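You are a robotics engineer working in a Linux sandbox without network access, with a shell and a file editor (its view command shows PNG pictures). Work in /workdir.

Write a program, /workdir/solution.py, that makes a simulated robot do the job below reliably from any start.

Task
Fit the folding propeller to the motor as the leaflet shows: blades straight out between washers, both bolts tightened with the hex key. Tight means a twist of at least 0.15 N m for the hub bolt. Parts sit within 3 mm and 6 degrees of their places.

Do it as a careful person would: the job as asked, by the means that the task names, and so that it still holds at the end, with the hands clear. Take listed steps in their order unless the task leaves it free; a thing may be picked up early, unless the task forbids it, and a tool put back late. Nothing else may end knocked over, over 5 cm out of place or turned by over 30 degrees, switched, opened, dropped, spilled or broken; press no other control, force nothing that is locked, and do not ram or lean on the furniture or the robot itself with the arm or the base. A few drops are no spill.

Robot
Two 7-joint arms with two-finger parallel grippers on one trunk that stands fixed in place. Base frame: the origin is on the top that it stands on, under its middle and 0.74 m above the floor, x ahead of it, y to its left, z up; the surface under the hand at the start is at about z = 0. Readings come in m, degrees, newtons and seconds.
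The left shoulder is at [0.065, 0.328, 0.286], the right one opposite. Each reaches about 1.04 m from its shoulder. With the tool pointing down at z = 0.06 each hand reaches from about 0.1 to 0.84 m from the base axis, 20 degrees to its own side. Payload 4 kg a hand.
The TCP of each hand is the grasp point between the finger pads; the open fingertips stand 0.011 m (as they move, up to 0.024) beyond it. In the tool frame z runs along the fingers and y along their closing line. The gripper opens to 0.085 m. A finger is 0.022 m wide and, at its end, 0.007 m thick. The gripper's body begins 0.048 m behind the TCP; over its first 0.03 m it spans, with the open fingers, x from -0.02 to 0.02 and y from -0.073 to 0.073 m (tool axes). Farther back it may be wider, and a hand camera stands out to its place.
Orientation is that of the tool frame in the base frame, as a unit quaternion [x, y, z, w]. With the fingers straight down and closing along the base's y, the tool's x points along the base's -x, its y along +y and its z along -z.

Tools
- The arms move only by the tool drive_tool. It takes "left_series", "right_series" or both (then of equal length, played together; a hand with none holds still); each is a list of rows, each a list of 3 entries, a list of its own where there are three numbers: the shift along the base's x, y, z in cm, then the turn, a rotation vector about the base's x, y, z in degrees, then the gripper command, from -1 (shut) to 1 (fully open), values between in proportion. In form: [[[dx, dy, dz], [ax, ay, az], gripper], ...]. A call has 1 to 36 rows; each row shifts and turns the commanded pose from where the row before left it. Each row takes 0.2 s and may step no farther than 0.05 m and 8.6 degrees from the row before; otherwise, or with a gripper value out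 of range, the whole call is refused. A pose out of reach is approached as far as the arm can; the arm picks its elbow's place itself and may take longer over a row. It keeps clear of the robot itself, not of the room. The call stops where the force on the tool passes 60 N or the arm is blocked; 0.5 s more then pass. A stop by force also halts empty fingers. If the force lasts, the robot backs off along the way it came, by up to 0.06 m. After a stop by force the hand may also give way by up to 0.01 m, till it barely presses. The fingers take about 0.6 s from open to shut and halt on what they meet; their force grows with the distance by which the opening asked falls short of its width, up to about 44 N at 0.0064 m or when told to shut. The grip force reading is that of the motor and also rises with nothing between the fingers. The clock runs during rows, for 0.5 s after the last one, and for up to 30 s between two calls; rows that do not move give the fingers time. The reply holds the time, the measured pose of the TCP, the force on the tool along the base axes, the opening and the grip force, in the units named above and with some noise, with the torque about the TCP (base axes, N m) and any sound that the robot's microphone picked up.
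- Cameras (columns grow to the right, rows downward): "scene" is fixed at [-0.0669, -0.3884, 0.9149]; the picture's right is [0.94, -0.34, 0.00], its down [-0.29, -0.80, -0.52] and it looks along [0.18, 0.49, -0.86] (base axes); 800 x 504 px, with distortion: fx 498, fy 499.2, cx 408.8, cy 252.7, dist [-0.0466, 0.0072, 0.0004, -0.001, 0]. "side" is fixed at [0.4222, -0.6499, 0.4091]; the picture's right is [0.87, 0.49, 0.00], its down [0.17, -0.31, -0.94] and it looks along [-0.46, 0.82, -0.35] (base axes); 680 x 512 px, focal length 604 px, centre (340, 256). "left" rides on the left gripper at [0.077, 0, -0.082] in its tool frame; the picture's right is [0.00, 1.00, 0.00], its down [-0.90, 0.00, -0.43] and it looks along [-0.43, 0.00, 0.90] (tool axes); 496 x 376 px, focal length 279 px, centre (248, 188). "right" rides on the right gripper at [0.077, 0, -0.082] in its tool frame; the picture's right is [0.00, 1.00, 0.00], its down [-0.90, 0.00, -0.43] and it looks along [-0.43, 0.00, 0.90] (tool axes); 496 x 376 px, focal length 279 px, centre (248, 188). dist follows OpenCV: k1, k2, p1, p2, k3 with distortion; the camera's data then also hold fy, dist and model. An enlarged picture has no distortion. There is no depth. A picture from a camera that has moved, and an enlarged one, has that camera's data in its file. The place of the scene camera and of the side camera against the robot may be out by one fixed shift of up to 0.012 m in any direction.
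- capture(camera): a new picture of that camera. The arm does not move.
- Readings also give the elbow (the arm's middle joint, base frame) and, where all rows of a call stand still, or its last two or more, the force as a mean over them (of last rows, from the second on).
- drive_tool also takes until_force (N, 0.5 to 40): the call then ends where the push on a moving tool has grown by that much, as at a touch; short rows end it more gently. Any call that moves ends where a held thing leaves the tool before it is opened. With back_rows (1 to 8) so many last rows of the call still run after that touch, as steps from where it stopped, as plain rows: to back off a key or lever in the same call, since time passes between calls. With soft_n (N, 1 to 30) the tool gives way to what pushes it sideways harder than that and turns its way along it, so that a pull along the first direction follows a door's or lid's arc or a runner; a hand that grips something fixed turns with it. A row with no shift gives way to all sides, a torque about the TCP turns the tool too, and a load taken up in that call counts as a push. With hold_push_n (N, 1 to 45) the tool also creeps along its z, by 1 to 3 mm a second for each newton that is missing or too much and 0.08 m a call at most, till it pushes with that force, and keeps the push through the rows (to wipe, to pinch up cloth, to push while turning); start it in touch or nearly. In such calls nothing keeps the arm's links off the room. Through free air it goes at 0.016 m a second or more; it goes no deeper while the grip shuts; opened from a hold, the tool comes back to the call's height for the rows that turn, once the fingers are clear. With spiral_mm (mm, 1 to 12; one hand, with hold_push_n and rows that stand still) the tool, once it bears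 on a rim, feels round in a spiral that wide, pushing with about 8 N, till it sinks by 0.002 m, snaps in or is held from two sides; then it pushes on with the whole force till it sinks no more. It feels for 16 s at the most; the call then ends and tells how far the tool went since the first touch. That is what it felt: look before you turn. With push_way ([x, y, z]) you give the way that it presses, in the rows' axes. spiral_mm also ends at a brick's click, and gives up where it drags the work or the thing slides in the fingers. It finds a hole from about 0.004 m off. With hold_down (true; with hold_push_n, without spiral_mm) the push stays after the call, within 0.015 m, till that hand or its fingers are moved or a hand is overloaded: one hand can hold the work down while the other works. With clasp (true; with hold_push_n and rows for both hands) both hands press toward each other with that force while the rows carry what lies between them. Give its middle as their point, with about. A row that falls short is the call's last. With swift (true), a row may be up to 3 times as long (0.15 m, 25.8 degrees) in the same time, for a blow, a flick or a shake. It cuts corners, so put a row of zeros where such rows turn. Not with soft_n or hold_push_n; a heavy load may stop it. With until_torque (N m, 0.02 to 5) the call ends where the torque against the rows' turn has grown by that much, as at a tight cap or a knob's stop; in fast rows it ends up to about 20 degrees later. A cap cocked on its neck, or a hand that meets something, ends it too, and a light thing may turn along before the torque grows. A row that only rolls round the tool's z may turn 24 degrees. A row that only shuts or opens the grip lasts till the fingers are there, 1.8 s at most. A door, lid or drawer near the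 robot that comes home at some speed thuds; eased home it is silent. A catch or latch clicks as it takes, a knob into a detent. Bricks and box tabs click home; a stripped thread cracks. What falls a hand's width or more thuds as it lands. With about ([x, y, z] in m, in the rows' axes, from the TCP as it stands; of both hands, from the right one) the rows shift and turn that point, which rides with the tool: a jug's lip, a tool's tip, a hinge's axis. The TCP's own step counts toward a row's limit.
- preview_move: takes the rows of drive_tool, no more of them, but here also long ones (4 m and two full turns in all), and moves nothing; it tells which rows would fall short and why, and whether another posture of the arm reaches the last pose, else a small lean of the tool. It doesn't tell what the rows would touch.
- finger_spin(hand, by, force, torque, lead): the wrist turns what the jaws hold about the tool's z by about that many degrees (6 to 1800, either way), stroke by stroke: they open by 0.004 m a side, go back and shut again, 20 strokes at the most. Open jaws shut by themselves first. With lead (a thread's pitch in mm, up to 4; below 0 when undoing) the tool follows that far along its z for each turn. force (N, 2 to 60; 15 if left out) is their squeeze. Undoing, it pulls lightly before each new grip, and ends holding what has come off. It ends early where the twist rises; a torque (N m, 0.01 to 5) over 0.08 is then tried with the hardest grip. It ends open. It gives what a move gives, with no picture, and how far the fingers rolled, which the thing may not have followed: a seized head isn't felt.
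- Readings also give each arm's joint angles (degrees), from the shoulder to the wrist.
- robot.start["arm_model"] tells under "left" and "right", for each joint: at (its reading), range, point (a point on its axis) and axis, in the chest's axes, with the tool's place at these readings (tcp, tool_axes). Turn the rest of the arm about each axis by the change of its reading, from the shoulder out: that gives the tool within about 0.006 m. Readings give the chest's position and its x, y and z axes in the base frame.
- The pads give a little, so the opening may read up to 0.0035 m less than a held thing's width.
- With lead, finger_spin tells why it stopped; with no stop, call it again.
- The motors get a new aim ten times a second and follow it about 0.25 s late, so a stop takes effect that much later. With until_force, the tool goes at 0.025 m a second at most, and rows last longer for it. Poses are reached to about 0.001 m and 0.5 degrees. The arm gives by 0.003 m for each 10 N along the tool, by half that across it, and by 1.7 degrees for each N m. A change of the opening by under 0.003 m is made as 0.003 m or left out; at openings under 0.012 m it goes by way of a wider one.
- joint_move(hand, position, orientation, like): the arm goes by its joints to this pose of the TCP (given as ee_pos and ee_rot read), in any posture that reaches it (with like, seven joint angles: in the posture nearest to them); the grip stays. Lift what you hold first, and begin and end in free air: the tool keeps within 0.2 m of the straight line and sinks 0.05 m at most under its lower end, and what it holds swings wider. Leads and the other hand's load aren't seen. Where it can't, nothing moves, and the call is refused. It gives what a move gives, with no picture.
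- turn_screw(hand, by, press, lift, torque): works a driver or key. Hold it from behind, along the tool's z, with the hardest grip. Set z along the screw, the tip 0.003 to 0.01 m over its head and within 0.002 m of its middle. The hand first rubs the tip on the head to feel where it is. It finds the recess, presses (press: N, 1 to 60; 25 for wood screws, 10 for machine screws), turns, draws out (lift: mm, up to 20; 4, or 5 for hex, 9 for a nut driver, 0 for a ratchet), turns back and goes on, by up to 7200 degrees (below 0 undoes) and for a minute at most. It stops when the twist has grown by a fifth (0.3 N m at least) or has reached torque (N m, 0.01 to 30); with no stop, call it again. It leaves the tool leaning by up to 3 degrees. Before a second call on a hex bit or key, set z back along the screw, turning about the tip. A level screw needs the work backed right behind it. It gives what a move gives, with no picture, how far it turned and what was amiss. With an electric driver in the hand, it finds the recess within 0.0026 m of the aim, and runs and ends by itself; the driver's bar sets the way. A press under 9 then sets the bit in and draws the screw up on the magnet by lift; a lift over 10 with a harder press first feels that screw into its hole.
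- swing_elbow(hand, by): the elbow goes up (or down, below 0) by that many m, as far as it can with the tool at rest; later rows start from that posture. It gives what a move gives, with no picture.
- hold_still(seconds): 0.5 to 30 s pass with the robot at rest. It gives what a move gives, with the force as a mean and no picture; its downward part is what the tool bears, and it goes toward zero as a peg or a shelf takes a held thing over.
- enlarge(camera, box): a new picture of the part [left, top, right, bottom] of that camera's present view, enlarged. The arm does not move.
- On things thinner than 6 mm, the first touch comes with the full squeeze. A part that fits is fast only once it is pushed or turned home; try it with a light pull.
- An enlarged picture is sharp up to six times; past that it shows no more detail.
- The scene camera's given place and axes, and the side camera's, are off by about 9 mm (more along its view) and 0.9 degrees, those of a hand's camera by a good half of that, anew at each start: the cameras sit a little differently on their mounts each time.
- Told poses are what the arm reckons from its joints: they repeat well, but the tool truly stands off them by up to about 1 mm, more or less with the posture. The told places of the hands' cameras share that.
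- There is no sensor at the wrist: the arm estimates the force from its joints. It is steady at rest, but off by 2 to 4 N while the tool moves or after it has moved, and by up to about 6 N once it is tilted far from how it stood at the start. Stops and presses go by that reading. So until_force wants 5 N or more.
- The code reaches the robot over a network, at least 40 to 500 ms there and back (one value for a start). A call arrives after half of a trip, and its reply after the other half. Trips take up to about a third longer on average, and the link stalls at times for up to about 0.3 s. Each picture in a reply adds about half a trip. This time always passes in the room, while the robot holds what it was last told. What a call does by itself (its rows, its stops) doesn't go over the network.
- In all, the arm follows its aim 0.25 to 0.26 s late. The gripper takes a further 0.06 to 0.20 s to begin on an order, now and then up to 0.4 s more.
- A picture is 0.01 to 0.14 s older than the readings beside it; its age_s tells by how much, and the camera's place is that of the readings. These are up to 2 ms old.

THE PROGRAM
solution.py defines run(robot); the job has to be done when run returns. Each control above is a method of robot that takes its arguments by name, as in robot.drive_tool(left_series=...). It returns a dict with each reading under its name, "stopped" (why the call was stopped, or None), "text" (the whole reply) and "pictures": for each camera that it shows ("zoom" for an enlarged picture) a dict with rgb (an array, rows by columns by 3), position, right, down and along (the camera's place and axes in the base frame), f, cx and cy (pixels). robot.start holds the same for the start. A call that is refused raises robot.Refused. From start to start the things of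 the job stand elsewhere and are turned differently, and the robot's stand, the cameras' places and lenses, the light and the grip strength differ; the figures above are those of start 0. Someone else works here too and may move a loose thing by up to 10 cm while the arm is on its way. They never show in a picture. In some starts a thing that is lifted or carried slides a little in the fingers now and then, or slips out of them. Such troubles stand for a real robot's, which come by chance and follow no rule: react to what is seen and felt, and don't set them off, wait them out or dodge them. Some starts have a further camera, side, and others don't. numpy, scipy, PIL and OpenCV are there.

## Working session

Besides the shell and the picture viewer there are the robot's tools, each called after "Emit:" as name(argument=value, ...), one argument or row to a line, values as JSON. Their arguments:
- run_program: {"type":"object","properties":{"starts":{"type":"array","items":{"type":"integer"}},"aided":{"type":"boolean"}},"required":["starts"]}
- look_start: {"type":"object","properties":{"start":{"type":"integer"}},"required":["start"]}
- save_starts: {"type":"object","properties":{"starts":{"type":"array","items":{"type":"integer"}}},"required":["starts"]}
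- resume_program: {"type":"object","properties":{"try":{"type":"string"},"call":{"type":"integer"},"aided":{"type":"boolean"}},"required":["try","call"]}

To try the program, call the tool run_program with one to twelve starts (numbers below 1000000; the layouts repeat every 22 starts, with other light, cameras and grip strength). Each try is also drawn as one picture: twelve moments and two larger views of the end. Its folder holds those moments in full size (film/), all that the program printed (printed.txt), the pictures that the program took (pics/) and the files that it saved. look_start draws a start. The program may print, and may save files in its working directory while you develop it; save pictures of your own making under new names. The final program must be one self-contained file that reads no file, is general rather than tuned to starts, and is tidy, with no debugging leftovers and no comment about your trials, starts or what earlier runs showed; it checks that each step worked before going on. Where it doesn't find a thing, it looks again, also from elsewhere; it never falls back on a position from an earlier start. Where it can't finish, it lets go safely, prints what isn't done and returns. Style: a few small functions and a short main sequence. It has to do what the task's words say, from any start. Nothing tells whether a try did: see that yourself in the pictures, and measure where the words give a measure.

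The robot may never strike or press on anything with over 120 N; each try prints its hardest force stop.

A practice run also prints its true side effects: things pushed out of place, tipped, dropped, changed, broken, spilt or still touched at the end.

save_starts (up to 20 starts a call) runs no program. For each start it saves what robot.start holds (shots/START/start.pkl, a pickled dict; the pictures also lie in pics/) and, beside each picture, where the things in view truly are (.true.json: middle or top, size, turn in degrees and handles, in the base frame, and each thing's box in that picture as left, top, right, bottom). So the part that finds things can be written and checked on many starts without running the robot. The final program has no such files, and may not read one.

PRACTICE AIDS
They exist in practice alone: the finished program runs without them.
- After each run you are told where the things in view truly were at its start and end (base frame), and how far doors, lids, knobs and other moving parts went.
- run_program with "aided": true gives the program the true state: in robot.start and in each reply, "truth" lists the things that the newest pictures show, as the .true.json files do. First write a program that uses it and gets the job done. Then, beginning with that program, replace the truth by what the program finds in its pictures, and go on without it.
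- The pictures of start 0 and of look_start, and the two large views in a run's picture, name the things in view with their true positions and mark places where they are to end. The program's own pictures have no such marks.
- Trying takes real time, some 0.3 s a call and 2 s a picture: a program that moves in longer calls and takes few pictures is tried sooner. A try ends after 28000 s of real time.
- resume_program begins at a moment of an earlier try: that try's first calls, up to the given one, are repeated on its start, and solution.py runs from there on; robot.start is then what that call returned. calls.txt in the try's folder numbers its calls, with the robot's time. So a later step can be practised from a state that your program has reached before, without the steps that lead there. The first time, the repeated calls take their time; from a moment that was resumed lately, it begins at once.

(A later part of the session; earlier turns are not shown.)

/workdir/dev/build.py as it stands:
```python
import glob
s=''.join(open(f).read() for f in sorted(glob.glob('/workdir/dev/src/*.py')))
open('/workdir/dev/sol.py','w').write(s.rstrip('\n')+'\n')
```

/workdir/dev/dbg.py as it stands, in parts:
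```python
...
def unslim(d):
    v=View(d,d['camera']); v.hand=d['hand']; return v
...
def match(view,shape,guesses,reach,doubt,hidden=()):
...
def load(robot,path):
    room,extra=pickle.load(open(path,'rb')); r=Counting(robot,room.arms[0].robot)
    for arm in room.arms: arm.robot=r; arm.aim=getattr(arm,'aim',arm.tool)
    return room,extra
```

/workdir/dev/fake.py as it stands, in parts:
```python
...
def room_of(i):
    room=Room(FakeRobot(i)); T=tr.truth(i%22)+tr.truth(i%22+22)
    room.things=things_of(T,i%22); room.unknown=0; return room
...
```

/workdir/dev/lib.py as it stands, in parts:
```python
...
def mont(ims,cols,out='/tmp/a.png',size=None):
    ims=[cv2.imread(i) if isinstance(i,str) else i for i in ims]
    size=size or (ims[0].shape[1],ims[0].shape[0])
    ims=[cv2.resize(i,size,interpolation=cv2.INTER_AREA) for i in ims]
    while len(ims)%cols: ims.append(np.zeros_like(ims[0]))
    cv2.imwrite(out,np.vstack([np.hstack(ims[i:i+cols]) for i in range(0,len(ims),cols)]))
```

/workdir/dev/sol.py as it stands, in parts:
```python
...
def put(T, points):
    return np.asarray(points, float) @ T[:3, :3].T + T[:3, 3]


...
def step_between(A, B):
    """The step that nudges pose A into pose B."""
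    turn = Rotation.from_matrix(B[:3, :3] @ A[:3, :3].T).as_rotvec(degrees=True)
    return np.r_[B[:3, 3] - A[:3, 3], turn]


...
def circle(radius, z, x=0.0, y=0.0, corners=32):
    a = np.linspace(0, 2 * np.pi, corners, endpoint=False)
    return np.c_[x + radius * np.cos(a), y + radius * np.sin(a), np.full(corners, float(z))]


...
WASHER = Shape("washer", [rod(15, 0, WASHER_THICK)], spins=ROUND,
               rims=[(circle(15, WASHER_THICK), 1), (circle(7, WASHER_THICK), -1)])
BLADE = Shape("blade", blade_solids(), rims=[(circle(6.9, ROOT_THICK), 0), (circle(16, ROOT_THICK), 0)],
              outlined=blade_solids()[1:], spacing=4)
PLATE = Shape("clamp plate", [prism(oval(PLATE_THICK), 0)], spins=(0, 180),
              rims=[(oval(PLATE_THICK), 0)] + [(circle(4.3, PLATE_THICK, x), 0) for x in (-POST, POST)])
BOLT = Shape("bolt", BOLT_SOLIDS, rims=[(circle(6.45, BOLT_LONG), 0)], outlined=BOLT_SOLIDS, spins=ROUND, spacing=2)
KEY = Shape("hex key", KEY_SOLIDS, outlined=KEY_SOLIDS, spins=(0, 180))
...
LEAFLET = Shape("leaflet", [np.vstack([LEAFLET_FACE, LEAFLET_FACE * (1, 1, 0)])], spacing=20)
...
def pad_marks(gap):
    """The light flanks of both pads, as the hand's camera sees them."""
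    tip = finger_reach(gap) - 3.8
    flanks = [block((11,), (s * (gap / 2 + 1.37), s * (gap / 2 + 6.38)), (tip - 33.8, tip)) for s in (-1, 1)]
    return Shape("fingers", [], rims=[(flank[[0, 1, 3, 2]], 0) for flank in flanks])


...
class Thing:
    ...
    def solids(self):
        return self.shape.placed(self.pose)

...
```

```bash
cd /workdir/dev/src; cat e_room.py f_planning.py g_finding.py h_handling.py i_key.py
```

```text
# ---------------------------------------------------------------- room

FAR = 25.0                  # clearances beyond this are all alike
SELF_MARGIN = 13.0          # what the robot keeps between its own parts
ZONE = (-220.0, 560.0)      # the arms stay between these x
HEADROOM = 135.0            # upper arms and forearms stay above all that lies on the table


class Thing:
    """A shape at a pose."""

    def __init__(self, shape, T):
        self.shape, self.pose = shape, T

    def solids(self):
        return self.shape.placed(self.pose)

    def balls(self, margin):
        points = put(self.pose, self.shape.points)
        return np.c_[points, np.full(len(points), 20.0 if self.shape is LEAFLET else margin)]


class Room:
    """The arms, and all that is known to stand round them."""

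    def __init__(self, robot):
        self.arms = [Arm(robot, "left"), Arm(robot, "right")]
        self.things = []
        self.views = []             # the pictures of the last survey
        self.unknown = 285.0        # things not yet found may stand this high

    def every(self, shape):
        return [thing for thing in self.things if thing.shape is shape]

    def the(self, shape):
        return self.every(shape)[0]

    def other(self, arm):
        return self.arms[arm is self.arms[0]]


def box_clearance(T, boxes, balls, floor):
    """How far boxes in the frame T are from the balls and from a level floor."""
    lowest = (put(T, boxes[:, :3])[:, 2] - boxes[:, 3:6] @ abs(T[2, :3]) - boxes[:, 6]).min()
    balls = balls[balls[:, 2] + balls[:, 3] > lowest - FAR]
    local, sizes = (balls[:, :3] - T[:3, 3]) @ T[:3, :3], boxes[:, 3:6] + boxes[:, 6:]
    room = balls[:, 3:] + FAR
    near = ((local > (boxes[:, :3] - sizes).min(0) - room) & (local < (boxes[:, :3] + sizes).max(0) + room)).all(1)
    return min(lowest - floor, (box_distance(local[near], boxes) - balls[near, 3]).min(initial=FAR))


class Space:
    """The free space round one arm, with the other arm in a given posture."""

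    def __init__(self, room, arm, margin=0.0, other=PARKED, without=None):
        self.arm, self.floor = arm, max(margin, room.unknown)
        robot = np.vstack([MAST, room.other(arm).chain.balls(other)]) + (0, 0, 0, SELF_MARGIN)
        things = [thing.balls(margin) for thing in room.things if thing is not without]
        self.column = arm.chain.column() + (0, 0, 0, SELF_MARGIN)
        self.balls = np.vstack([robot, self.column, *things])
        self.tall = np.vstack([robot, *(thing.balls(margin) for thing in room.every(LEAFLET))])

    def for_hand(self, T, boxes):
        x = put(T, boxes[:, :3])[:, 0]
        return min(box_clearance(T, boxes, self.balls, self.floor), x.min() - 40 - ZONE[0], ZONE[1] - 40 - x.max())

    def for_links(self, postures, boxes):
        """For each posture, the clearance of the upper arm and the forearm."""
        tools, pivots, _ = self.arm.chain.forward(postures)
        links = self.arm.chain.links(pivots)
        middles, radii = links[..., :3], links[..., 3]

        def to_balls(balls):
            return (cdist(middles.reshape(-1, 3), balls[:, :3]) - balls[:, 3]).min(1).reshape(radii.shape)

        upper = (middles[:, :8] - tools[:, None, :3, 3]) @ tools[:, :3, :3]
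        to_hand = box_distance(upper.reshape(-1, 3), boxes).reshape(-1, 8) - SELF_MARGIN
        x, z = middles[..., 0], middles[..., 2]
        around = np.minimum.reduce([to_balls(self.tall), x - ZONE[0], ZONE[1] - x, z - HEADROOM])
        return np.hstack([around - radii, to_hand - radii[:, :8], (to_balls(self.column) - radii)[:, 8:]]).min(1)

    def on_the_way(self, postures):
        """The least clearance of the arm, its hand and what it holds, over a row of postures."""
        arm, boxes = self.arm, hand_boxes(self.arm.gap)
        least = min(self.for_links(postures, boxes).min(), arm.chain.slack(postures).min())
        tools, pivots, _ = arm.chain.forward(postures)
        for T, links in zip(tools, arm.chain.links(pivots)):
            least = min(least, self.for_hand(T, boxes))
            if arm.part:
                balls = np.vstack([self.balls, links + (0, 0, 0, SELF_MARGIN)])
                least = min(least, box_clearance(T @ arm.in_hand, arm.part.shape.boxes, balls, self.floor))
            if least < -FAR:
                break
        return least


# ---------------------------------------------------------------- planning

RISE = 60.0         # each pick and each placing begins this far above its pose
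DICE = np.random.default_rng(1)

Grasp = namedtuple("Grasp", "in_hand width merit")      # in_hand: the part's pose in the tool's frame
Stop = namedtuple("Stop", "merit arm grasp pose posture")       # pose: the part's, turned as the hand meets it


def grasp(point, yaw, tilt, sink, width, merit=0.0):
    """Fingers either side of a point on a part's top, their lowest corner sink below it."""
    sine, cosine = abs(np.sin(np.radians(tilt))), np.cos(np.radians(tilt))
    inward = min(11.0, 0.5 * sink / max(sine, 1e-6))
    contact = (np.sign(tilt) * (inward - 11), 0, finger_reach(width) - (sink - inward * sine) / cosine)
    tool = at(*point, yaw) @ pointing_down(tilt) @ at(*np.negative(contact))
    return Grasp(inv(tool), width, merit - abs(tilt - 25) / 8 - 4 * (tilt < 0))


def grasps(thing):
    """The ways to take a part as it lies."""
    tilts = (0, 15, 25, 35, 45, -15, -30)
    if thing.shape is WASHER and thing.pose[2, 3] < 2:
        return [grasp((0, 0, WASHER_THICK), 0, 0, 1.7, 30)]
    if thing.shape is WASHER:
        return [grasp((0, 0, WASHER_THICK), 0, tilt, 4.5, 30) for tilt in tilts]
    if thing.shape is BLADE:
        return [grasp((0, 0, ROOT_THICK), way + skew, tilt, 6, 32, -abs(skew) / 10)
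                for way, skew, tilt in product((0, 180), (0, -20, 20), tilts)]
    if thing.shape is PLATE:
        return [grasp((x, 0, PLATE_THICK), 0, tilt, 5, 34, -abs(x) / 8) for x, tilt in product((0, -18, 18), tilts)]
    if thing.shape is BOLT and slant(thing.pose) > 45:
        return [grasp((0, 0, BOLT_LONG), 0, tilt, 8, 13) for tilt in (50, 55, 60)]
    if thing.shape is BOLT:
        return [grasp((0, 0, BOLT_LONG), 0, tilt, 7, 13) for tilt in tilts]
    return [grasp((0, 0, KEY_LONG), 0, tilt, 20, 18) for tilt in tilts]


def best_posture(space, poses, gap):
    """The best posture at poses[0] from which the hand can pass through all the poses, after its merit.

    A merit is 0 at best. Gives None where there is no such posture.
    """
    chain, boxes = space.arm.chain, hand_boxes(gap)
    clearance = 9.0
    for T in poses[::-1]:
        clearance = min(clearance, space.for_hand(T, boxes) if T[2, 2] < 0 else 0)
        if clearance < 0.5:
            return None
    sequence = [chain.postures(T) for T in poses]
    if any(postures is None for postures in sequence):
        return None
    slack = np.min([chain.slack(postures) for postures in sequence], 0)
    jump = np.abs(np.diff(sequence, axis=0)).max((0, 2), initial=0)
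    rows = np.flatnonzero((slack > 4) & (jump < 45))
    if len(rows) == 0:
        return None
    links = np.min([space.for_links(postures[rows], boxes) for postures in (sequence[0], sequence[-1])], 0)
    elbow = chain.forward(sequence[0])[1][:, 3, 2]
    merits = np.minimum(slack[rows] - 20, 0) / 4 + np.minimum(links - FAR, 0) / 5 + (elbow[rows] - elbow.max()) / 40
    merits -= 3 * (sequence[0][rows, 5] < 0) + 3 * (sequence[0][rows, 1] < 0) + 100 * (links < 2)
    best = np.argmax(merits)
    return (merits[best] + np.sqrt(clearance) - 3, sequence[0][rows[best]]) if links[best] >= 2 else None


def best_stop(space, shape, T, grip):
    """The best way for a hand to meet a part at the pose T with this grasp, or None."""
    def strain(turned):
        wrist = put(turned @ inv(grip.in_hand), (0, 0, -space.arm.chain.lengths[2]))
        return abs(norm(wrist - space.arm.chain.shoulder) - 420)

    stops = []
    for turned in sorted((T @ at(yaw=spin) for spin in shape.spins), key=strain):
        tool = turned @ inv(grip.in_hand)
        found = abs(tool[2, 1]) < 0.13 and best_posture(space, [at(z=RISE) @ tool, tool], grip.width + 12)
        if found:
            stops.append(Stop(found[0] + grip.merit, space.arm, grip, turned, found[1]))
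            if found[0] > -1.5 or len(stops) == 6:
                break
    return max(stops, key=lambda stop: stop.merit, default=None)


def best_pair(spaces, shape, choices, start, goal):
    """The best stops at two poses that one arm can make with one grasp, or None."""
    best, best_merit = None, -np.inf
    for arm, grip in sorted(choices, key=lambda choice: (-choice[1].merit, -choice[0].busy)):
        if 2 * grip.merit < best_merit + 3:
            break
        second = best_stop(spaces[arm], shape, goal, grip)
        first = second and best_stop(spaces[arm], shape, start, grip)
        if first and first.merit + second.merit > best_merit:
            best, best_merit = (first, second), first.merit + second.merit
    return best


def resting_places(room, thing):
    """Free places where a part can be put down to be taken anew."""
    if thing.shape in (WASHER, BOLT):
        places = [room.the(TRAY).pose @ T for T in (PEGS if thing.shape is WASHER else SLEEVES)]
        return [T for T in places if all(distance(T, t.pose) > 12 for t in room.every(thing.shape) if t is not thing)]
    balls = np.vstack([MAST, *(arm.chain.column() for arm in room.arms),
                       *(t.balls(0) for t in room.things if t is not thing)])
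    places = [at(*DICE.uniform((60, -450, 0, 0), (380, 450, 0, 360))) for _ in range(1500)]
    return (T for T in places if room.is_bare(put(T, thing.shape.points[::5]))
            and min(box_distance(put(inv(T), balls[:, :3]), thing.shape.boxes) - balls[:, 3]) > 20)


def plan_move(room, thing, goal):
    """A stop to pick a part at and a stop to set it down: at the goal, or else at a place on the way."""
    spaces = {arm: Space(room, arm, without=thing) for arm in room.arms}
    shape, choices = thing.shape, list(product(room.arms, grasps(thing)))
    direct = best_pair(spaces, shape, choices, thing.pose, goal)
    if direct:
        return direct
    picks = [(arm, grip) for arm, grip in choices if best_stop(spaces[arm], shape, thing.pose, grip)]
    finishes = [(arm, grip) for arm, grip in product(room.arms, grasps(Thing(shape, goal)))
                if best_stop(spaces[arm], shape, goal, grip)]
    relays = []
    for place in islice(resting_places(room, thing), 60):
        onward = best_pair(spaces, shape, finishes, goal, place)
        there = onward and best_pair(spaces, shape, picks, thing.pose, place)
        if there:
            relays.append((min(stop.merit for stop in there + onward), there))
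        if len(relays) == 4:
            break
    if not relays:
        raise Trouble(f"neither arm can bring the {shape.name} to its place")
    return max(relays, key=lambda relay: relay[0])[1]


def leg_clearance(space, a, b):
    swing = np.abs(b - a) @ (9, 9, 7, 7, 5, 5, 3)
    return space.on_the_way(np.linspace(a, b, int(swing / 15) + 2))


def route(space, start, goal):
    """Postures that lead from start to goal through free space, each leg straight in the joints."""
    least = min(0.0, *(space.on_the_way(posture[None]) for posture in (start, goal))) - 0.5
    trees = [[[start]], [[goal]]]       # each a list of paths from its root
    for attempt in range(600):
        grown, other = trees[attempt % 2], trees[1 - attempt % 2]
        path = grown[0]
        if attempt:
            aim = start + DICE.random() * (goal - start) + DICE.normal(0, 15 + attempt / 12, 7)
            path = min(grown, key=lambda p: norm(p[-1] - aim))
            aim = path[-1] + (aim - path[-1]) * min(1, DICE.uniform(15, 60) / norm(aim - path[-1]))
            if leg_clearance(space, path[-1], aim) < least:
                continue
            path = path + [aim]
            grown.append(path)
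        back = min(other, key=lambda p: norm(p[-1] - path[-1]))
        if leg_clearance(space, path[-1], back[-1]) >= least:
            whole = path + back[::-1]
            return shortened(space, whole[::-1] if attempt % 2 else whole, least)
    raise Trouble(f"the {space.arm.side} arm finds no free way")


def shortened(space, path, least):
    for i in range(len(path) - 1, 1, -1):
        if leg_clearance(space, path[0], path[i]) >= least:
            return [path[0]] + shortened(space, path[i:], least)
    return path[:1] + (shortened(space, path[1:], least) if len(path) > 1 else [])


def straight_pieces(chain, a, b):
    """Cuts a leg into pieces on which the tool goes nearly straight."""
    first, middle, last = chain.forward(np.linspace(a, b, 3))[0][:, :3, 3]
    if norm(middle - (first + last) / 2) < 35 and np.abs(b - a).max() < 130:
        return [b]
    return straight_pieces(chain, a, (a + b) / 2) + straight_pieces(chain, (a + b) / 2, b)


def travel(room, arm, goal):
    """Takes an arm to a posture, after parking the other one."""
    other = room.other(arm)
    if goal is not PARKED and other.busy:
        travel(room, other, PARKED)
    for _ in range(4):
        path = route(Space(room, arm, 15, other.joints, arm.part), arm.joints, goal)
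        try:
            for a, b in zip(path, path[1:]):
                for posture in straight_pieces(arm.chain, a, b):
                    stopped = arm.swing(posture)
                    if stopped:
                        raise Trouble(f"the {arm.side} arm was stopped on its way: {stopped}")
            return
        except arm.robot.Refused as refusal:
            print("refused", refusal)
    raise Trouble(f"the {arm.side} arm refuses the way")


# ---------------------------------------------------------------- finding

LOOKOUTS = [[(190, 130, 480), (190, 600, 480)], [(300, 260, 480), (60, 560, 500), (70, 110, 520)]]    # for the left arm


def look_from(room, arm, place):
    """Takes the arm's camera to a place, looking down. Gives its picture, or None if it can't get there."""
    space, options = Space(room, arm, 15), []
    for yaw, lean in product(range(0, 360, 45), (0, -12)):
        T = at(*place, yaw) @ pointing_down(25.6 + lean) @ at(*-arm.mount[:3, 3])
        found = best_posture(space, [T], OPEN)
        if found:
            options.append((found[0] + lean / 4 - 4 * abs(np.sin(np.radians(yaw))) - abs(found[1] - arm.joints).max() / 100,
                            found[1]))
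    if options:
        travel(room, arm, max(options, key=lambda option: option[0])[1])
        return arm.snap()


# ---------------------------------------------------------------- handling

FLAT = (6, 6, 0.2, 0.05, 0.05, 4)       # the doubt in the pose of a thing that lies on a known level
ROUND_FLAT = (6, 6, 0.2, 0.05, 0.05, 0.01)


def focus(thing):
    """The point and the radius that a close picture of a thing should take in."""
    top = thing.shape.boxes[:, 2].max() if thing.shape is not BLADE else ROOT_THICK
    return put(thing.pose, (0, 0, top)), {BLADE: 70, PLATE: 55, KEY: 55}.get(thing.shape, 28)


def look_again(arm, thing):
    """Measures a lying thing from close by. Tells whether it is still there."""
    doubt = ROUND_FLAT if thing.shape.spins is ROUND else FLAT
    fit = match(arm.zoom(*focus(thing)), thing.shape, [thing.pose], 8, doubt)
    if fit.quality > 0.55:
        thing.pose = fit.pose
    return fit.quality > 0.55


def pick(room, thing, stop):
    arm, grip = stop.arm, stop.grasp
    arm.jaws(grip.width + 12)
    travel(room, arm, stop.posture)
    thing.pose = stop.pose
    if not look_again(arm, thing):
        raise Trouble(f"the {thing.shape.name} is not where it was")
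    tool = thing.pose @ inv(grip.in_hand)
    arm.move(at(z=12) @ tool)
    if arm.move(tool, stride=3, until_force=8):
        arm.move(at(z=RISE) @ tool)
        raise Trouble(f"the fingers met something above the {thing.shape.name}")
    arm.jaws(0)
    arm.part, arm.in_hand = thing, inv(arm.tool) @ thing.pose
    print("picked", thing.shape.name, "gap", arm.gap, "err", step_between(arm.tool, tool).round(2))
    arm.move(at(z=RISE) @ tool)


def line_up(room, arm, goal, height):
    """Brings the held part to a height above its goal, by a picture that shows both it and the hub."""
    rig, part = room.the(RIG), arm.part
    in_rig = inv(rig.pose) @ goal
    arm.move(at(z=height) @ goal @ inv(arm.in_hand))
    view = arm.zoom(put(rig.pose, (0, 0, POST_TOP)), 55)
    part.pose = arm.tool @ arm.in_hand
    held = match(view, part.shape, [part.pose], 4, (2, 2, 0.5, 2, 2, 0.01 if part.shape.spins is ROUND else 2))
    part.pose = held.pose
    hidden = [solid for thing in room.things if thing is not rig and distance(thing.pose, rig.pose) < 100
              for solid in thing.solids()]
    hub = match(view, RIG, [rig.pose], 4, (3, 3, 0.05, 0.01, 0.01, 0.3), hidden)
    print("line up", part.shape.name, "held", step_between(arm.tool @ arm.in_hand, held.pose).round(2), round(held.quality, 2),
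          "hub", step_between(rig.pose, hub.pose).round(2), round(hub.quality, 2), hub.seen, "gap", arm.gap)
    if held.quality > 0.5:
        arm.in_hand = inv(arm.tool) @ held.pose
    if hub.quality > 0.5:
        rig.pose = hub.pose
    return rig.pose @ in_rig


def let_go(arm):
    arm.part.pose, arm.part = arm.tool @ arm.in_hand, None
    arm.jaws(arm.gap + 10)
    arm.move(at(z=RISE) @ arm.tool)


# ---------------------------------------------------------------- key work

SOCKET = 4.8        # depth of the hexagon in a bolt's head
PLAY = 8.0          # how far the key turns from the middle of the hexagon before it drives
TWIST = 0.45        # N m; three times what is asked, since the arm reads a twist only roughly
PECKS = [(0, 0)] + [tuple(p[:2]) for r in (1, 2, 3) for p in circle(0.9 * r, 0, corners=6 * r)]

Sweep = namedtuple("Sweep", "angle merit pose posture")     # pose: the key's at the start of a stroke


def widest_sweep(space, head, grip):
    """The widest clockwise stroke that the hand can make with the key on a bolt's head, or None."""
    tools = [head @ at(yaw=-yaw) @ inv(grip.in_hand) for yaw in ROUND]
    free = [best_posture(space, [T], grip.width) is not None for T in tools]
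    for angle in (180, 120, 60):
        sweeps = []
        for first in range(len(ROUND)):
            run = np.arange(first, first + angle // 15 + 2) % len(ROUND)
            poses = [at(z=RISE / 2) @ tools[first]] + [tools[i] for i in (*run[::2], run[-1])]
            found = all(free[i] for i in run) and best_posture(space, poses, grip.width)
            if found and found[0] > -7:
                sweeps.append(Sweep(angle, found[0], head @ at(yaw=-ROUND[first]), found[1]))
        if sweeps:
            return max(sweeps, key=lambda sweep: sweep.merit)
    return None


def plan_key(room, heads):
    """A stop at which to take the key, and the sweep for each of the heads (None where there is none)."""
    key, plans = room.the(KEY), []
    for arm, grip in product(room.arms, grasps(key)):
        space = Space(room, arm, without=key)
        stop = best_stop(space, KEY, key.pose, grip)
        if stop:
            plans.append((stop, [widest_sweep(space, head, grip) for head in heads]))

    def merit(plan):
        return plan[0].merit + sum(sweep.merit - 900 / sweep.angle if sweep else -100 for sweep in plan[1])

    return max(plans, key=merit)


def held_pose(arm):
    return arm.tool @ arm.in_hand


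def turn_rows(arm, axis, *marks):
    """Steps that take the key through marks of yaw and height about an upright axis."""
    now = inv(axis) @ arm.aim @ arm.in_hand
    yaw, z, tools = marks[0][0] + (heading(now[:, 0]) - marks[0][0] + 180) % 360 - 180, now[2, 3], [arm.aim]
    for next_yaw, next_z in marks:
        count = int(max(abs(next_yaw - yaw) / 8, abs(next_z - z) / 4)) + 1
        tools += [axis @ at(0, 0, *mark) @ inv(arm.in_hand) for mark in np.linspace((z, yaw), (next_z, next_yaw), count + 1)[1:]]
        yaw, z = next_yaw, next_z
    return [step_between(a, b) for a, b in zip(tools, tools[1:])]


def feel_down(arm, depth):
    """Lowers what the hand holds till it touches, by depth at most. Gives the height of its foot."""
    arm.move(at(z=-depth) @ arm.aim, stride=1.5, until_force=7)
    return held_pose(arm)[2, 3]
```

```bash
cd /workdir/dev; cat fake.py dbg.py p1.py p3.py r1.py tr.py; cat ../solution.py; grep -n "^def " lib.py; ls ../runs; ls ../runs/023*
```

```text
from sol import *
import tr
MOTOR={**{i:(155,250) for i in (0,2,5,6,10,14,15,17)},**{i:(155,-250) for i in (3,4,11)},**{i:(145,250) for i in (1,16,18)},**{i:(145,-250) for i in (7,12,13)},8:(195,-250),9:(195,-200),19:(195,200)}
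class FakeRobot:
    def __init__(s,i): s.start=tr.start(i)
def things_of(T,layout):
    out=[]; seen=set()
    for t in T:
        c=1000*np.array(t['centre']); n=t['name']; y=t['yaw']
        if (n,tuple(c)) in seen: continue
        seen.add((n,tuple(c)))
        if n=='clamp plate': out.append(Thing(PLATE,at(c[0],c[1],0,y)))
        if n=='propeller blade': out.append(Thing(BLADE,at(c[0],c[1],0,y)@at(-109.5)))
        if n=='leaflet': out.append(Thing(LEAFLET,at(c[0],c[1],0,y+90)@at(-96.5)))
        if 'key' in n:
            out.append(Thing(KEY,at(c[0],c[1],5,y))); out.append(Thing(TRAY,at(c[0],c[1],0,y+90)))
        if n=='hub bolt':
            out.append(Thing(BOLT,at(c[0],c[1],5) if t['tilt']<45 else at(c[0],c[1],11.5,y-90)@pose(turn=(0,90,0))@at(z=-10)))
        if n=='nylon washer':
            out.append(Thing(WASHER,at(c[0],c[1],15) if t['tilt']<5 else at(*c,-11)@pose(turn=(0,22,0))@at(z=-1.25)))
    out.append(Thing(RIG,at(*MOTOR[layout],0,90)))
    return out
def room_of(i):
    room=Room(FakeRobot(i)); T=tr.truth(i%22)+tr.truth(i%22+22)
    room.things=things_of(T,i%22); room.unknown=0; return room
def describe(stop):
    T=stop.pose@inv(stop.grasp.in_hand); tilt=np.degrees(np.arcsin(T[2,0]))
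    return f"{stop.arm.side[0]} m{stop.merit:.1f} t{tilt:.0f} yaw{heading(np.cross(T[:3,1],(0,0,1))):.0f}"
Room.is_bare=lambda self,p: p[:,0].min()>20 and p[:,0].max()<370
"""Development hooks: overlays of every match, and a pickle of every view."""
import sol,os,pickle,time
from sol import *
np.set_printoptions(precision=2,suppress=True,linewidth=170)
N=[0]
def overlay(view,shape,T,mask=None,im=None,col=(0,0,255),k=2):
    if im is None: im=cv2.resize(view.rgb[...,::-1].copy(),None,fx=k,fy=k,interpolation=cv2.INTER_LINEAR)
    rows=model_edges(view,shape,T,view.cover([]) if mask is None else mask)
    for u,v in (view.project(put(T,rows[:,:3]))+.5)*k-.5: cv2.circle(im,(int(round(u)),int(round(v))),1,col,-1)
    return im
def slim(view): return dict(rgb=view.rgb,camera=view.camera.copy(),f=view.focal,cx=view.centre[0]+.5,cy=view.centre[1]+.5,hand=view.hand)
def unslim(d):
    v=View(d,d['camera']); v.hand=d['hand']; return v
_match=sol.match
def match(view,shape,guesses,reach,doubt,hidden=()):
    fit=_match(view,shape,guesses,reach,doubt,hidden)
    if view.focal>300 or os.environ.get('ALLDBG'):
        os.makedirs('dbg',exist_ok=True); N[0]+=1
        im=overlay(view,shape,fit.pose,view.cover([*view.hand,*hidden]))
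        cv2.putText(im,'%d %s q%.2f n%d'%(N[0],shape.name,fit.quality,fit.seen),(5,28),0,1,(0,255,255),2)
        name='dbg/%03d_%s'%(N[0],shape.name.replace(' ','_'))
        cv2.imwrite(name+'.jpg',im)
        pickle.dump(dict(view=slim(view),guesses=guesses,reach=reach,doubt=doubt,hidden=list(hidden),fit=tuple(fit),shape=shape.name),open(name+'.pkl','wb'))
    return fit
def hook(): sol.match=match
import copyreg
SH={s.name:s for s in vars(sol).values() if isinstance(s,Shape)}
def shape_named(n): return SH[n]
copyreg.pickle(Shape,lambda s:(shape_named,(s.name,)))
copyreg.pickle(View,lambda v:(unslim,(slim(v),)))
class Counting:
    """Counts calls so that a checkpoint knows where to resume."""
    def __init__(s,robot,n=0): s.r=robot; s.n=n; s.start=robot.start; s.Refused=robot.Refused; s.last=None
    def __getattr__(s,name):
        if name.startswith('__'): raise AttributeError(name)
        f=getattr(s.r,name)
        def g(**k):
            s.n+=1; s.last=f(**k); return s.last
        return g
    def __reduce__(s): return (int,(s.n,))
def save(room,tag,**extra):
    pickle.dump((room,extra),open(f'state_{tag}.pkl','wb')); print('checkpoint',tag,'call',room.arms[0].robot.n)
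def load(robot,path):
    room,extra=pickle.load(open(path,'rb')); r=Counting(robot,room.arms[0].robot)
    for arm in room.arms: arm.robot=r; arm.aim=getattr(arm,'aim',arm.tool)
    return room,extra
from fake import *
import time,sys
for i in map(int,sys.argv[1:]):
    room=room_of(i); rig=room.the(RIG).pose
    print('layout',i,[ (s.name,len(room.every(s))) for s in (WASHER,BLADE,PLATE,BOLT,LEAFLET)])
    z=BAR_TOP; goals=[]
    for shape,th in ((WASHER,WASHER_THICK),(BLADE,ROOT_THICK),(WASHER,WASHER_THICK)):
        goals+=[(shape,rig@at(yaw=a)@at(POST,0,z+3*(shape is WASHER))) for a in (0,180)]; z+=th
    goals+=[(PLATE,rig@at(z=z))]+[(BOLT,rig@at(x,0,70)) for x in (POST,-POST)]
    done=[]
    for shape,goal in goals:
        t=time.time(); free=[t for t in room.every(shape) if t not in done]
        if not free: print('  missing',shape.name); continue
        thing=free[0]
        try: plan=plan_move(room,thing,goal)
        except Trouble: plan=None
        print('  ',shape.name,thing.pose[:3,3].round(),'%.0f'%slant(thing.pose),'->',goal[:2,3].round(),plan and [describe(s) for s in plan],plan and distance(plan[1].pose,goal)>1 and plan[1].pose[:2,3].round(),'%.1fs'%(time.time()-t))
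        thing.pose=goal; done.append(thing)
from fake import *
import sol,time
np.set_printoptions(precision=0,suppress=True,linewidth=150)
def swing(self,q):
    self.joints=q; self.tool=self.aim=self.chain.forward(q[None])[0][0]; print('    swing',self.side,q,self.tool[:3,3])
Arm.swing=swing; Arm.snap=lambda s:1
for i in (0,9):
    room=Room(FakeRobot(i)); room.arms[0].robot.Refused=KeyError
    for arm in room.arms:
        T=at(z=400-arm.tool[2,3])@arm.tool; Q=arm.chain.postures(T); arm.joints=Q[np.argmin(abs(Q-arm.joints).max(1))]; arm.tool=T
    for rnd in LOOKOUTS:
      for arm,sg in zip(room.arms,(1,-1)):
        for p in rnd:
            t=time.time(); print(arm.side,p,look_from(room,arm,np.array(p)*(1,sg,1)),'%.1fs'%(time.time()-t))
import sys; sys.path.insert(0,'/workdir/dev')
from dbg import *
import lib
ims=[]
for f in sys.argv[1:]:
    d=pickle.load(open(f,'rb')); v=unslim(d['view']); sh=SH.get(d['shape'])
    fit=sol.match(v,sh,d['guesses'],d['reach'],d['doubt'],d['hidden']); print(f,d['fit'][1],fit.quality,step_between(d['guesses'][0],fit.pose))
    ims.append(overlay(v,sh,fit.pose,v.cover([*v.hand,*d['hidden']])))
lib.mont(ims,min(3,len(ims)),size=(660,500) if len(ims)>2 else None)
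import json,glob,pickle
def truth(i):
    T={}
    for f in glob.glob(f'/workdir/shots/{i}/pics/*.true.json'):
        for t in json.load(open(f))['things']:
            T[(t['name'],tuple(t['centre']))]=t
    return [T[k] for k in sorted(T)]
def start(i): return pickle.load(open(f'/workdir/shots/{i}/start.pkl','rb'))
import sys,os; os.environ['OMP_NUM_THREADS']='1'; sys.path.insert(0,'/workdir/dev')
from fake import *
import dbg; dbg.hook()
import sol,pickle,time
def run(robot):
    robot=dbg.Counting(robot); room=Room(robot); T=list(robot.start['truth']); V=[]
    for arm in room.arms: arm.move(at(z=max(0,400-arm.tool[2,3]))@arm.tool,stride=30)
    for arm in room.arms:
        arm.calibrate(); arm.jaws(OPEN)
    for arm,sg in zip(room.arms,(1,-1)):
        for p in LOOKOUTS[0]:
            v=look_from(room,arm,np.array(p)*(1,sg,1))
            if v is None: print('no look',p); continue
            tr_=robot.last['truth']; T+=tr_; V.append(('wide',arm.side,v))
            for t in tr_:
                c=1000*np.array(t['centre'])
                if 'key' in t['name'] and abs(c[1]-sg*p[1])<200:
                    V.append(('tray',arm.side,arm.zoom(put(at(c[0],c[1],0,t['yaw']+90),(-75,0,10)),125))); T+=robot.last['truth']
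    pickle.dump(dict(V=V,T=T,mounts=[(a.told_mount,a.mount) for a in room.arms]),open('survey.pkl','wb'))
    print(robot.n,[v[0] for v in V])
4:def rz(a): return Rot.from_euler('z',a,degrees=True).as_matrix()
5:def ry(a): return Rot.from_euler('y',a,degrees=True).as_matrix()
6:def rx(a): return Rot.from_euler('x',a,degrees=True).as_matrix()
7:def tool(yaw,tilt=0):
45:def proj(pic,P):
52:def zoom(robot,cam,pic,P,radius):
57:def load(path):
60:def ray(pic,u,v):
62:def onz(pic,u,v,z):
64:def last(): return sorted(glob.glob('/workdir/runs/*'),key=lambda s:int(os.path.basename(s).split('_')[0]))[-1]
65:def mont(ims,cols,out='/tmp/a.png',size=None):
002_start1
003_start10
004_start2
006_start0
007_start0
008_start0
009_start0
010_start0
011_start0
012_start0
013_start9
014_start9
015_start9
016_start9
017_start9
018_start9
019_start9
020_start9
021_start9
022_start9
023_start0
023_start1
023_start2
023_start3
../runs/023_start0:
calls.txt
dbg
film
film.png
pics
printed.txt
solution.py
survey.pkl

../runs/023_start1:
calls.txt
dbg
film
film.png
pics
printed.txt
solution.py
survey.pkl

../runs/023_start2:
calls.txt
dbg
film
film.png
pics
printed.txt
solution.py
survey.pkl

../runs/023_start3:
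calls.txt
dbg
film
film.png
pics
printed.txt
solution.py
```

View /workdir/start0/pics/000_scene.png

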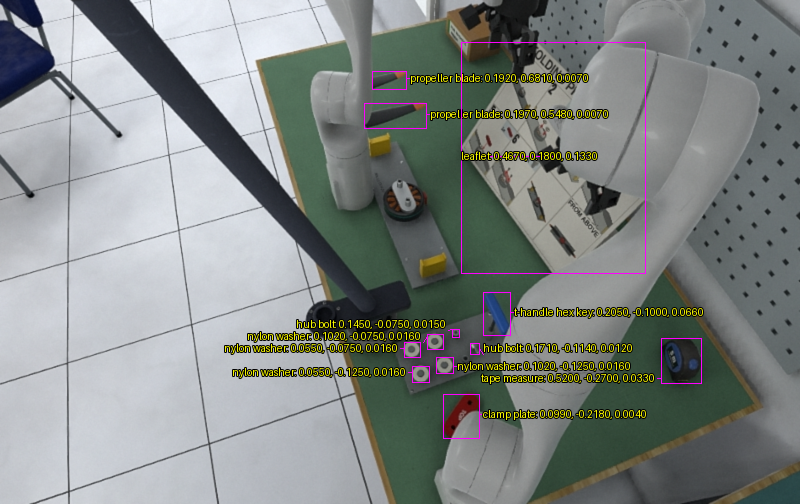

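```bash
cd /workdir/dev; cat ../runs/023_start*/printed.txt; cat > s1.py <<'E'
import sys; sys.path.insert(0,'/workdir/dev')
from dbg import *
import lib,glob
ims=[]
for f in sys.argv[1:]:
    d=pickle.load(open(f+'/survey.pkl','rb'))
    for tag,side,v in d['V']:
        im=v.rgb[...,::-1].copy(); cv2.putText(im,'%s %s %s %s'%(f[-7:],tag,side,v.camera[:3,3].round()),(3,15),0,.45,(0,255,255),1); ims.append(im)
lib.mont(ims,4,size=(496,376))
E
python3 s1.py ../runs/023_start0 ../runs/023_start1 ../runs/023_start2 ../runs/023_start3; sed -n 60,75p lib.py
```

```text
no look (190, 130, 480)
no look (190, 600, 480)
no look (190, 130, 480)
no look (190, 600, 480)
12 []
no look (190, 130, 480)
no look (190, 600, 480)
no look (190, 130, 480)
no look (190, 600, 480)
12 []
no look (190, 130, 480)
no look (190, 600, 480)
no look (190, 130, 480)
no look (190, 600, 480)
12 []
Traceback (most recent call last):
  File "solution.py", line 9, in run
    arm.calibrate(); arm.jaws(OPEN)
    ~~~~~~~~~~~~~^^
  File "/workdir/dev/sol.py", line 582, in calibrate
    raise Trouble(f"the {self.side} camera does not show the fingers clearly")
sol.Trouble: the left camera does not show the fingers clearly
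def ray(pic,u,v):
    return np.array(pic['along'])+(u-pic['cx'])/pic['f']*np.array(pic['right'])+(v-pic['cy'])/pic['f']*np.array(pic['down'])
def onz(pic,u,v,z):
    d=ray(pic,u,v); return np.array(pic['position'])+d*(z-pic['position'][2])/d[2]
def last(): return sorted(glob.glob('/workdir/runs/*'),key=lambda s:int(os.path.basename(s).split('_')[0]))[-1]
def mont(ims,cols,out='/tmp/a.png',size=None):
    ims=[cv2.imread(i) if isinstance(i,str) else i for i in ims]
    size=size or (ims[0].shape[1],ims[0].shape[0])
    ims=[cv2.resize(i,size,interpolation=cv2.INTER_AREA) for i in ims]
    while len(ims)%cols: ims.append(np.zeros_like(ims[0]))
    cv2.imwrite(out,np.vstack([np.hstack(ims[i:i+cols]) for i in range(0,len(ims),cols)]))Traceback (most recent call last):
  File "/workdir/dev/s1.py", line 6, in <module>
    d=pickle.load(open(f+'/survey.pkl','rb'))
                  ~~~~^^^^^^^^^^^^^^^^^^^^^^
FileNotFoundError: [Errno 2] No such file or directory: '../runs/023_start3/survey.pkl'
```

View /tmp/a.png

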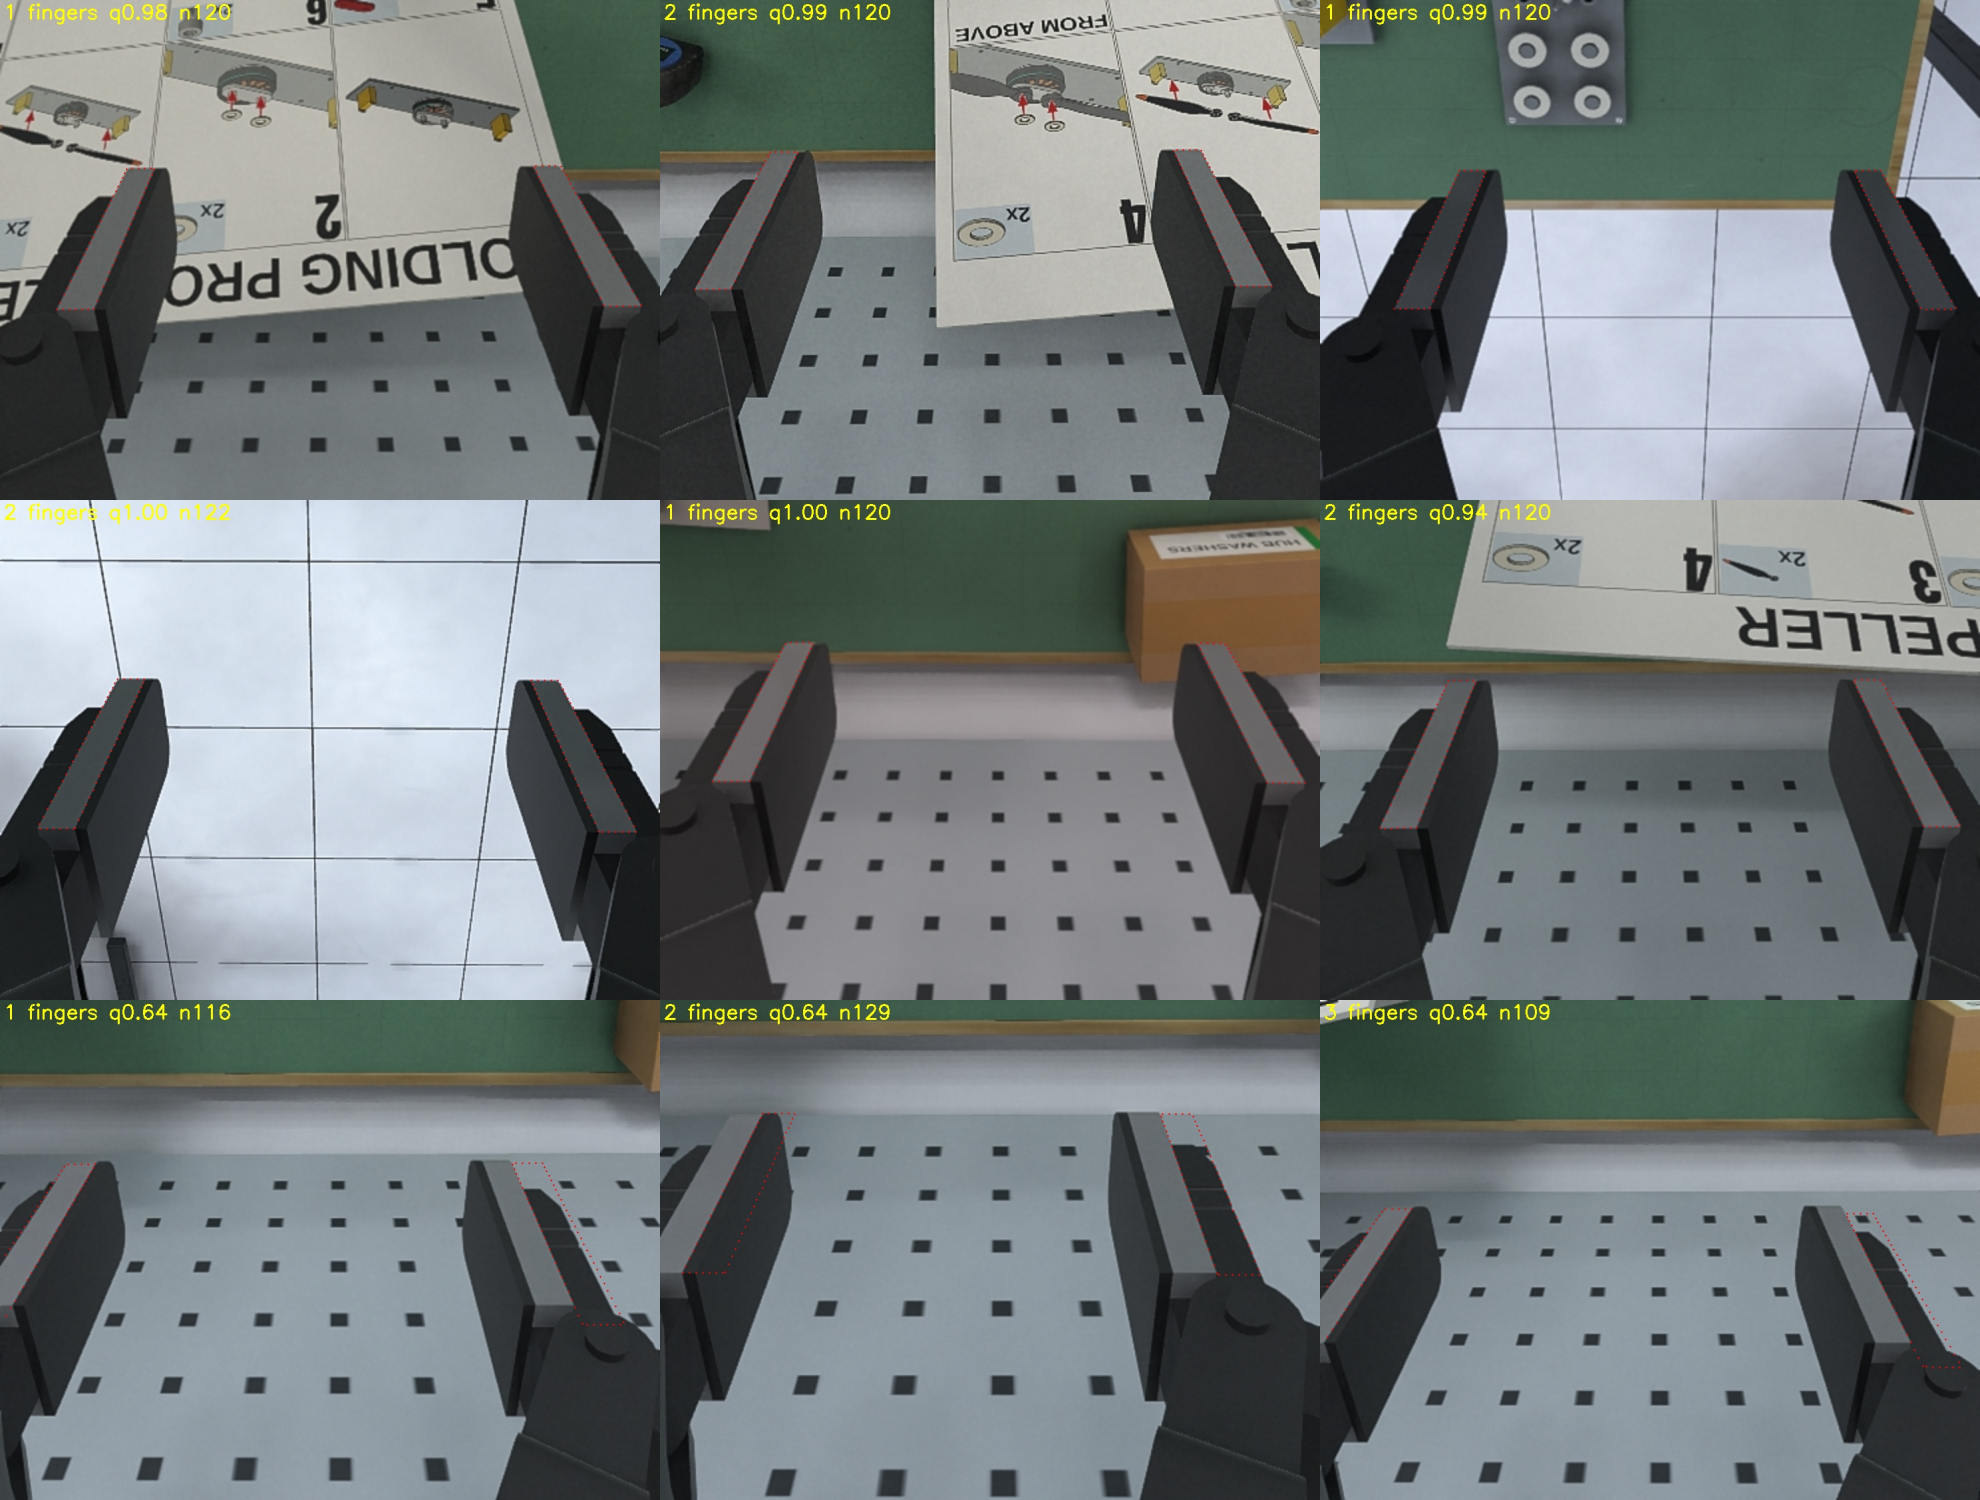

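```bash
cd /workdir/dev; cat > s2.py <<'E'
from fake import *
np.set_printoptions(precision=0,suppress=True,linewidth=170)
im=np.full((5*330,4*480,3),255,np.uint8)
for i in range(20):
    room=room_of(i); ox,oy=(i%4)*480+240,(i//4)*330+200
    def P(p): p=np.array(p)[...,:2]; return np.stack([ox-p[...,1]*.27,oy-p[...,0]*.27],-1).astype(np.int32)
    for t in room.things:
        col={BLADE:(0,0,0),PLATE:(0,0,255),LEAFLET:(200,200,200),KEY:(255,0,0),BOLT:(0,160,0),WASHER:(0,200,200)}.get(t.shape,(120,120,120))
        for s in t.solids(): cv2.polylines(im,[cv2.convexHull(P(s))],True,col,1)
    for y in (-330,330): cv2.circle(im,tuple(P((60,y)).tolist()),13,(255,0,255),1)
    cv2.circle(im,(ox,oy),13,(255,0,255),1); cv2.putText(im,str(i),(ox-230,oy-170),0,.7,(0,0,0),2)
    cv2.rectangle(im,(ox-240,oy-200),(ox+240,oy+130),(0,0,0),1)
    print(i,[(t.shape.name[:5],put(t.pose,(109.5*(t.shape is BLADE),0,0))[:2].round().tolist()) for t in room.things if t.shape in (BLADE,PLATE)])
cv2.imwrite('/tmp/a.png',im)
E
python3 build.py; python3 s2.py; cat > r2.py <<'E'
import sys; sys.path.insert(0,'/workdir/dev')
from dbg import *
import glob
for f in sorted(glob.glob('../runs/023_start3/dbg/*.pkl')):
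    d=pickle.load(open(f,'rb')); v=unslim(d['view']); 
    for gap in (66,54,76):
        fit=sol.match(v,pad_marks(gap),d['guesses'],20,d['doubt']); print(f,gap,fit.quality,step_between(d['guesses'][len(d['guesses'])//2],fit.pose))
E
python3 r2.py
```

```text
0 [('clamp', [99.0, -218.0]), ('blade', [192.0, 681.0]), ('blade', [197.0, 548.0])]
1 [('clamp', [262.0, 170.0]), ('blade', [184.0, -17.0]), ('blade', [203.0, -157.0])]
2 [('clamp', [32.0, 178.0]), ('blade', [135.0, 707.0]), ('blade', [226.0, 511.0])]
3 [('clamp', [56.0, -119.0]), ('blade', [245.0, 218.0]), ('blade', [262.0, 30.0])]
4 [('clamp', [65.0, -225.0]), ('blade', [177.0, 234.0]), ('blade', [238.0, 77.0])]
5 [('clamp', [25.0, 141.0]), ('blade', [173.0, 700.0]), ('blade', [174.0, 548.0])]
6 [('clamp', [61.0, 110.0]), ('blade', [155.0, 616.0]), ('blade', [260.0, 471.0])]
7 [('clamp', [63.0, -210.0]), ('blade', [97.0, -687.0]), ('blade', [176.0, -504.0]), ('blade', [96.0, -687.0])]
8 [('clamp', [314.0, -440.0]), ('blade', [176.0, -569.0]), ('blade', [226.0, -736.0])]
9 [('clamp', [324.0, -4.0]), ('blade', [175.0, -471.0]), ('blade', [183.0, -648.0])]
10 [('clamp', [121.0, -232.0]), ('blade', [146.0, 569.0]), ('blade', [157.0, 712.0])]
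11 [('clamp', [51.0, -100.0]), ('blade', [220.0, 236.0]), ('blade', [234.0, 70.0])]
12 [('clamp', [251.0, -201.0]), ('blade', [4.0, -683.0]), ('blade', [136.0, -569.0])]
13 [('clamp', [265.0, -94.0]), ('blade', [190.0, -524.0]), ('blade', [212.0, -679.0])]
14 [('clamp', [43.0, 181.0]), ('blade', [123.0, 591.0]), ('blade', [212.0, 494.0])]
15 [('clamp', [77.0, -203.0]), ('blade', [114.0, 560.0]), ('blade', [126.0, 738.0]), ('blade', [115.0, 560.0])]
16 [('clamp', [162.0, 514.0]), ('blade', [85.0, -175.0]), ('blade', [204.0, 12.0])]
17 [('clamp', [208.0, 27.0]), ('blade', [76.0, 540.0]), ('blade', [119.0, 742.0])]
18 [('clamp', [263.0, 457.0]), ('blade', [73.0, -189.0]), ('blade', [204.0, 3.0])]
19 [('clamp', [322.0, 248.0]), ('blade', [128.0, -219.0]), ('blade', [158.0, -124.0])]
../runs/023_start3/dbg/001_fingers.pkl 66 0.9545454545454546 [-0.15 -7.38 -1.81  0.47 -0.24  0.36]
../runs/023_start3/dbg/001_fingers.pkl 54 0.5666666666666667 [-0.46 -1.51  0.98  0.44 -0.21  0.23]
../runs/023_start3/dbg/001_fingers.pkl 76 0.8272727272727273 [ 4.26 -4.98 -9.63  0.39 -0.07 -0.71]
../runs/023_start3/dbg/002_fingers.pkl 66 0.5132743362831859 [ 6.61 -5.29 -7.72 -0.51 -0.27  0.03]
../runs/023_start3/dbg/002_fingers.pkl 54 0.95 [-0.26 -7.37 -1.94  0.48 -0.3   0.28]
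../runs/023_start3/dbg/002_fingers.pkl 76 0.7567567567567568 [ -0.31 -13.38   0.71   0.41  -0.11   0.01]
../runs/023_start3/dbg/003_fingers.pkl 66 0.6583333333333333 [-4.06 -4.47  4.8   0.22 -0.36 -0.03]
../runs/023_start3/dbg/003_fingers.pkl 54 0.5833333333333334 [-4.02  1.62  8.35  0.28  0.02 -0.92]
../runs/023_start3/dbg/003_fingers.pkl 76 0.9905660377358491 [-0.09 -7.44 -2.03  0.43 -0.26  0.54]
```

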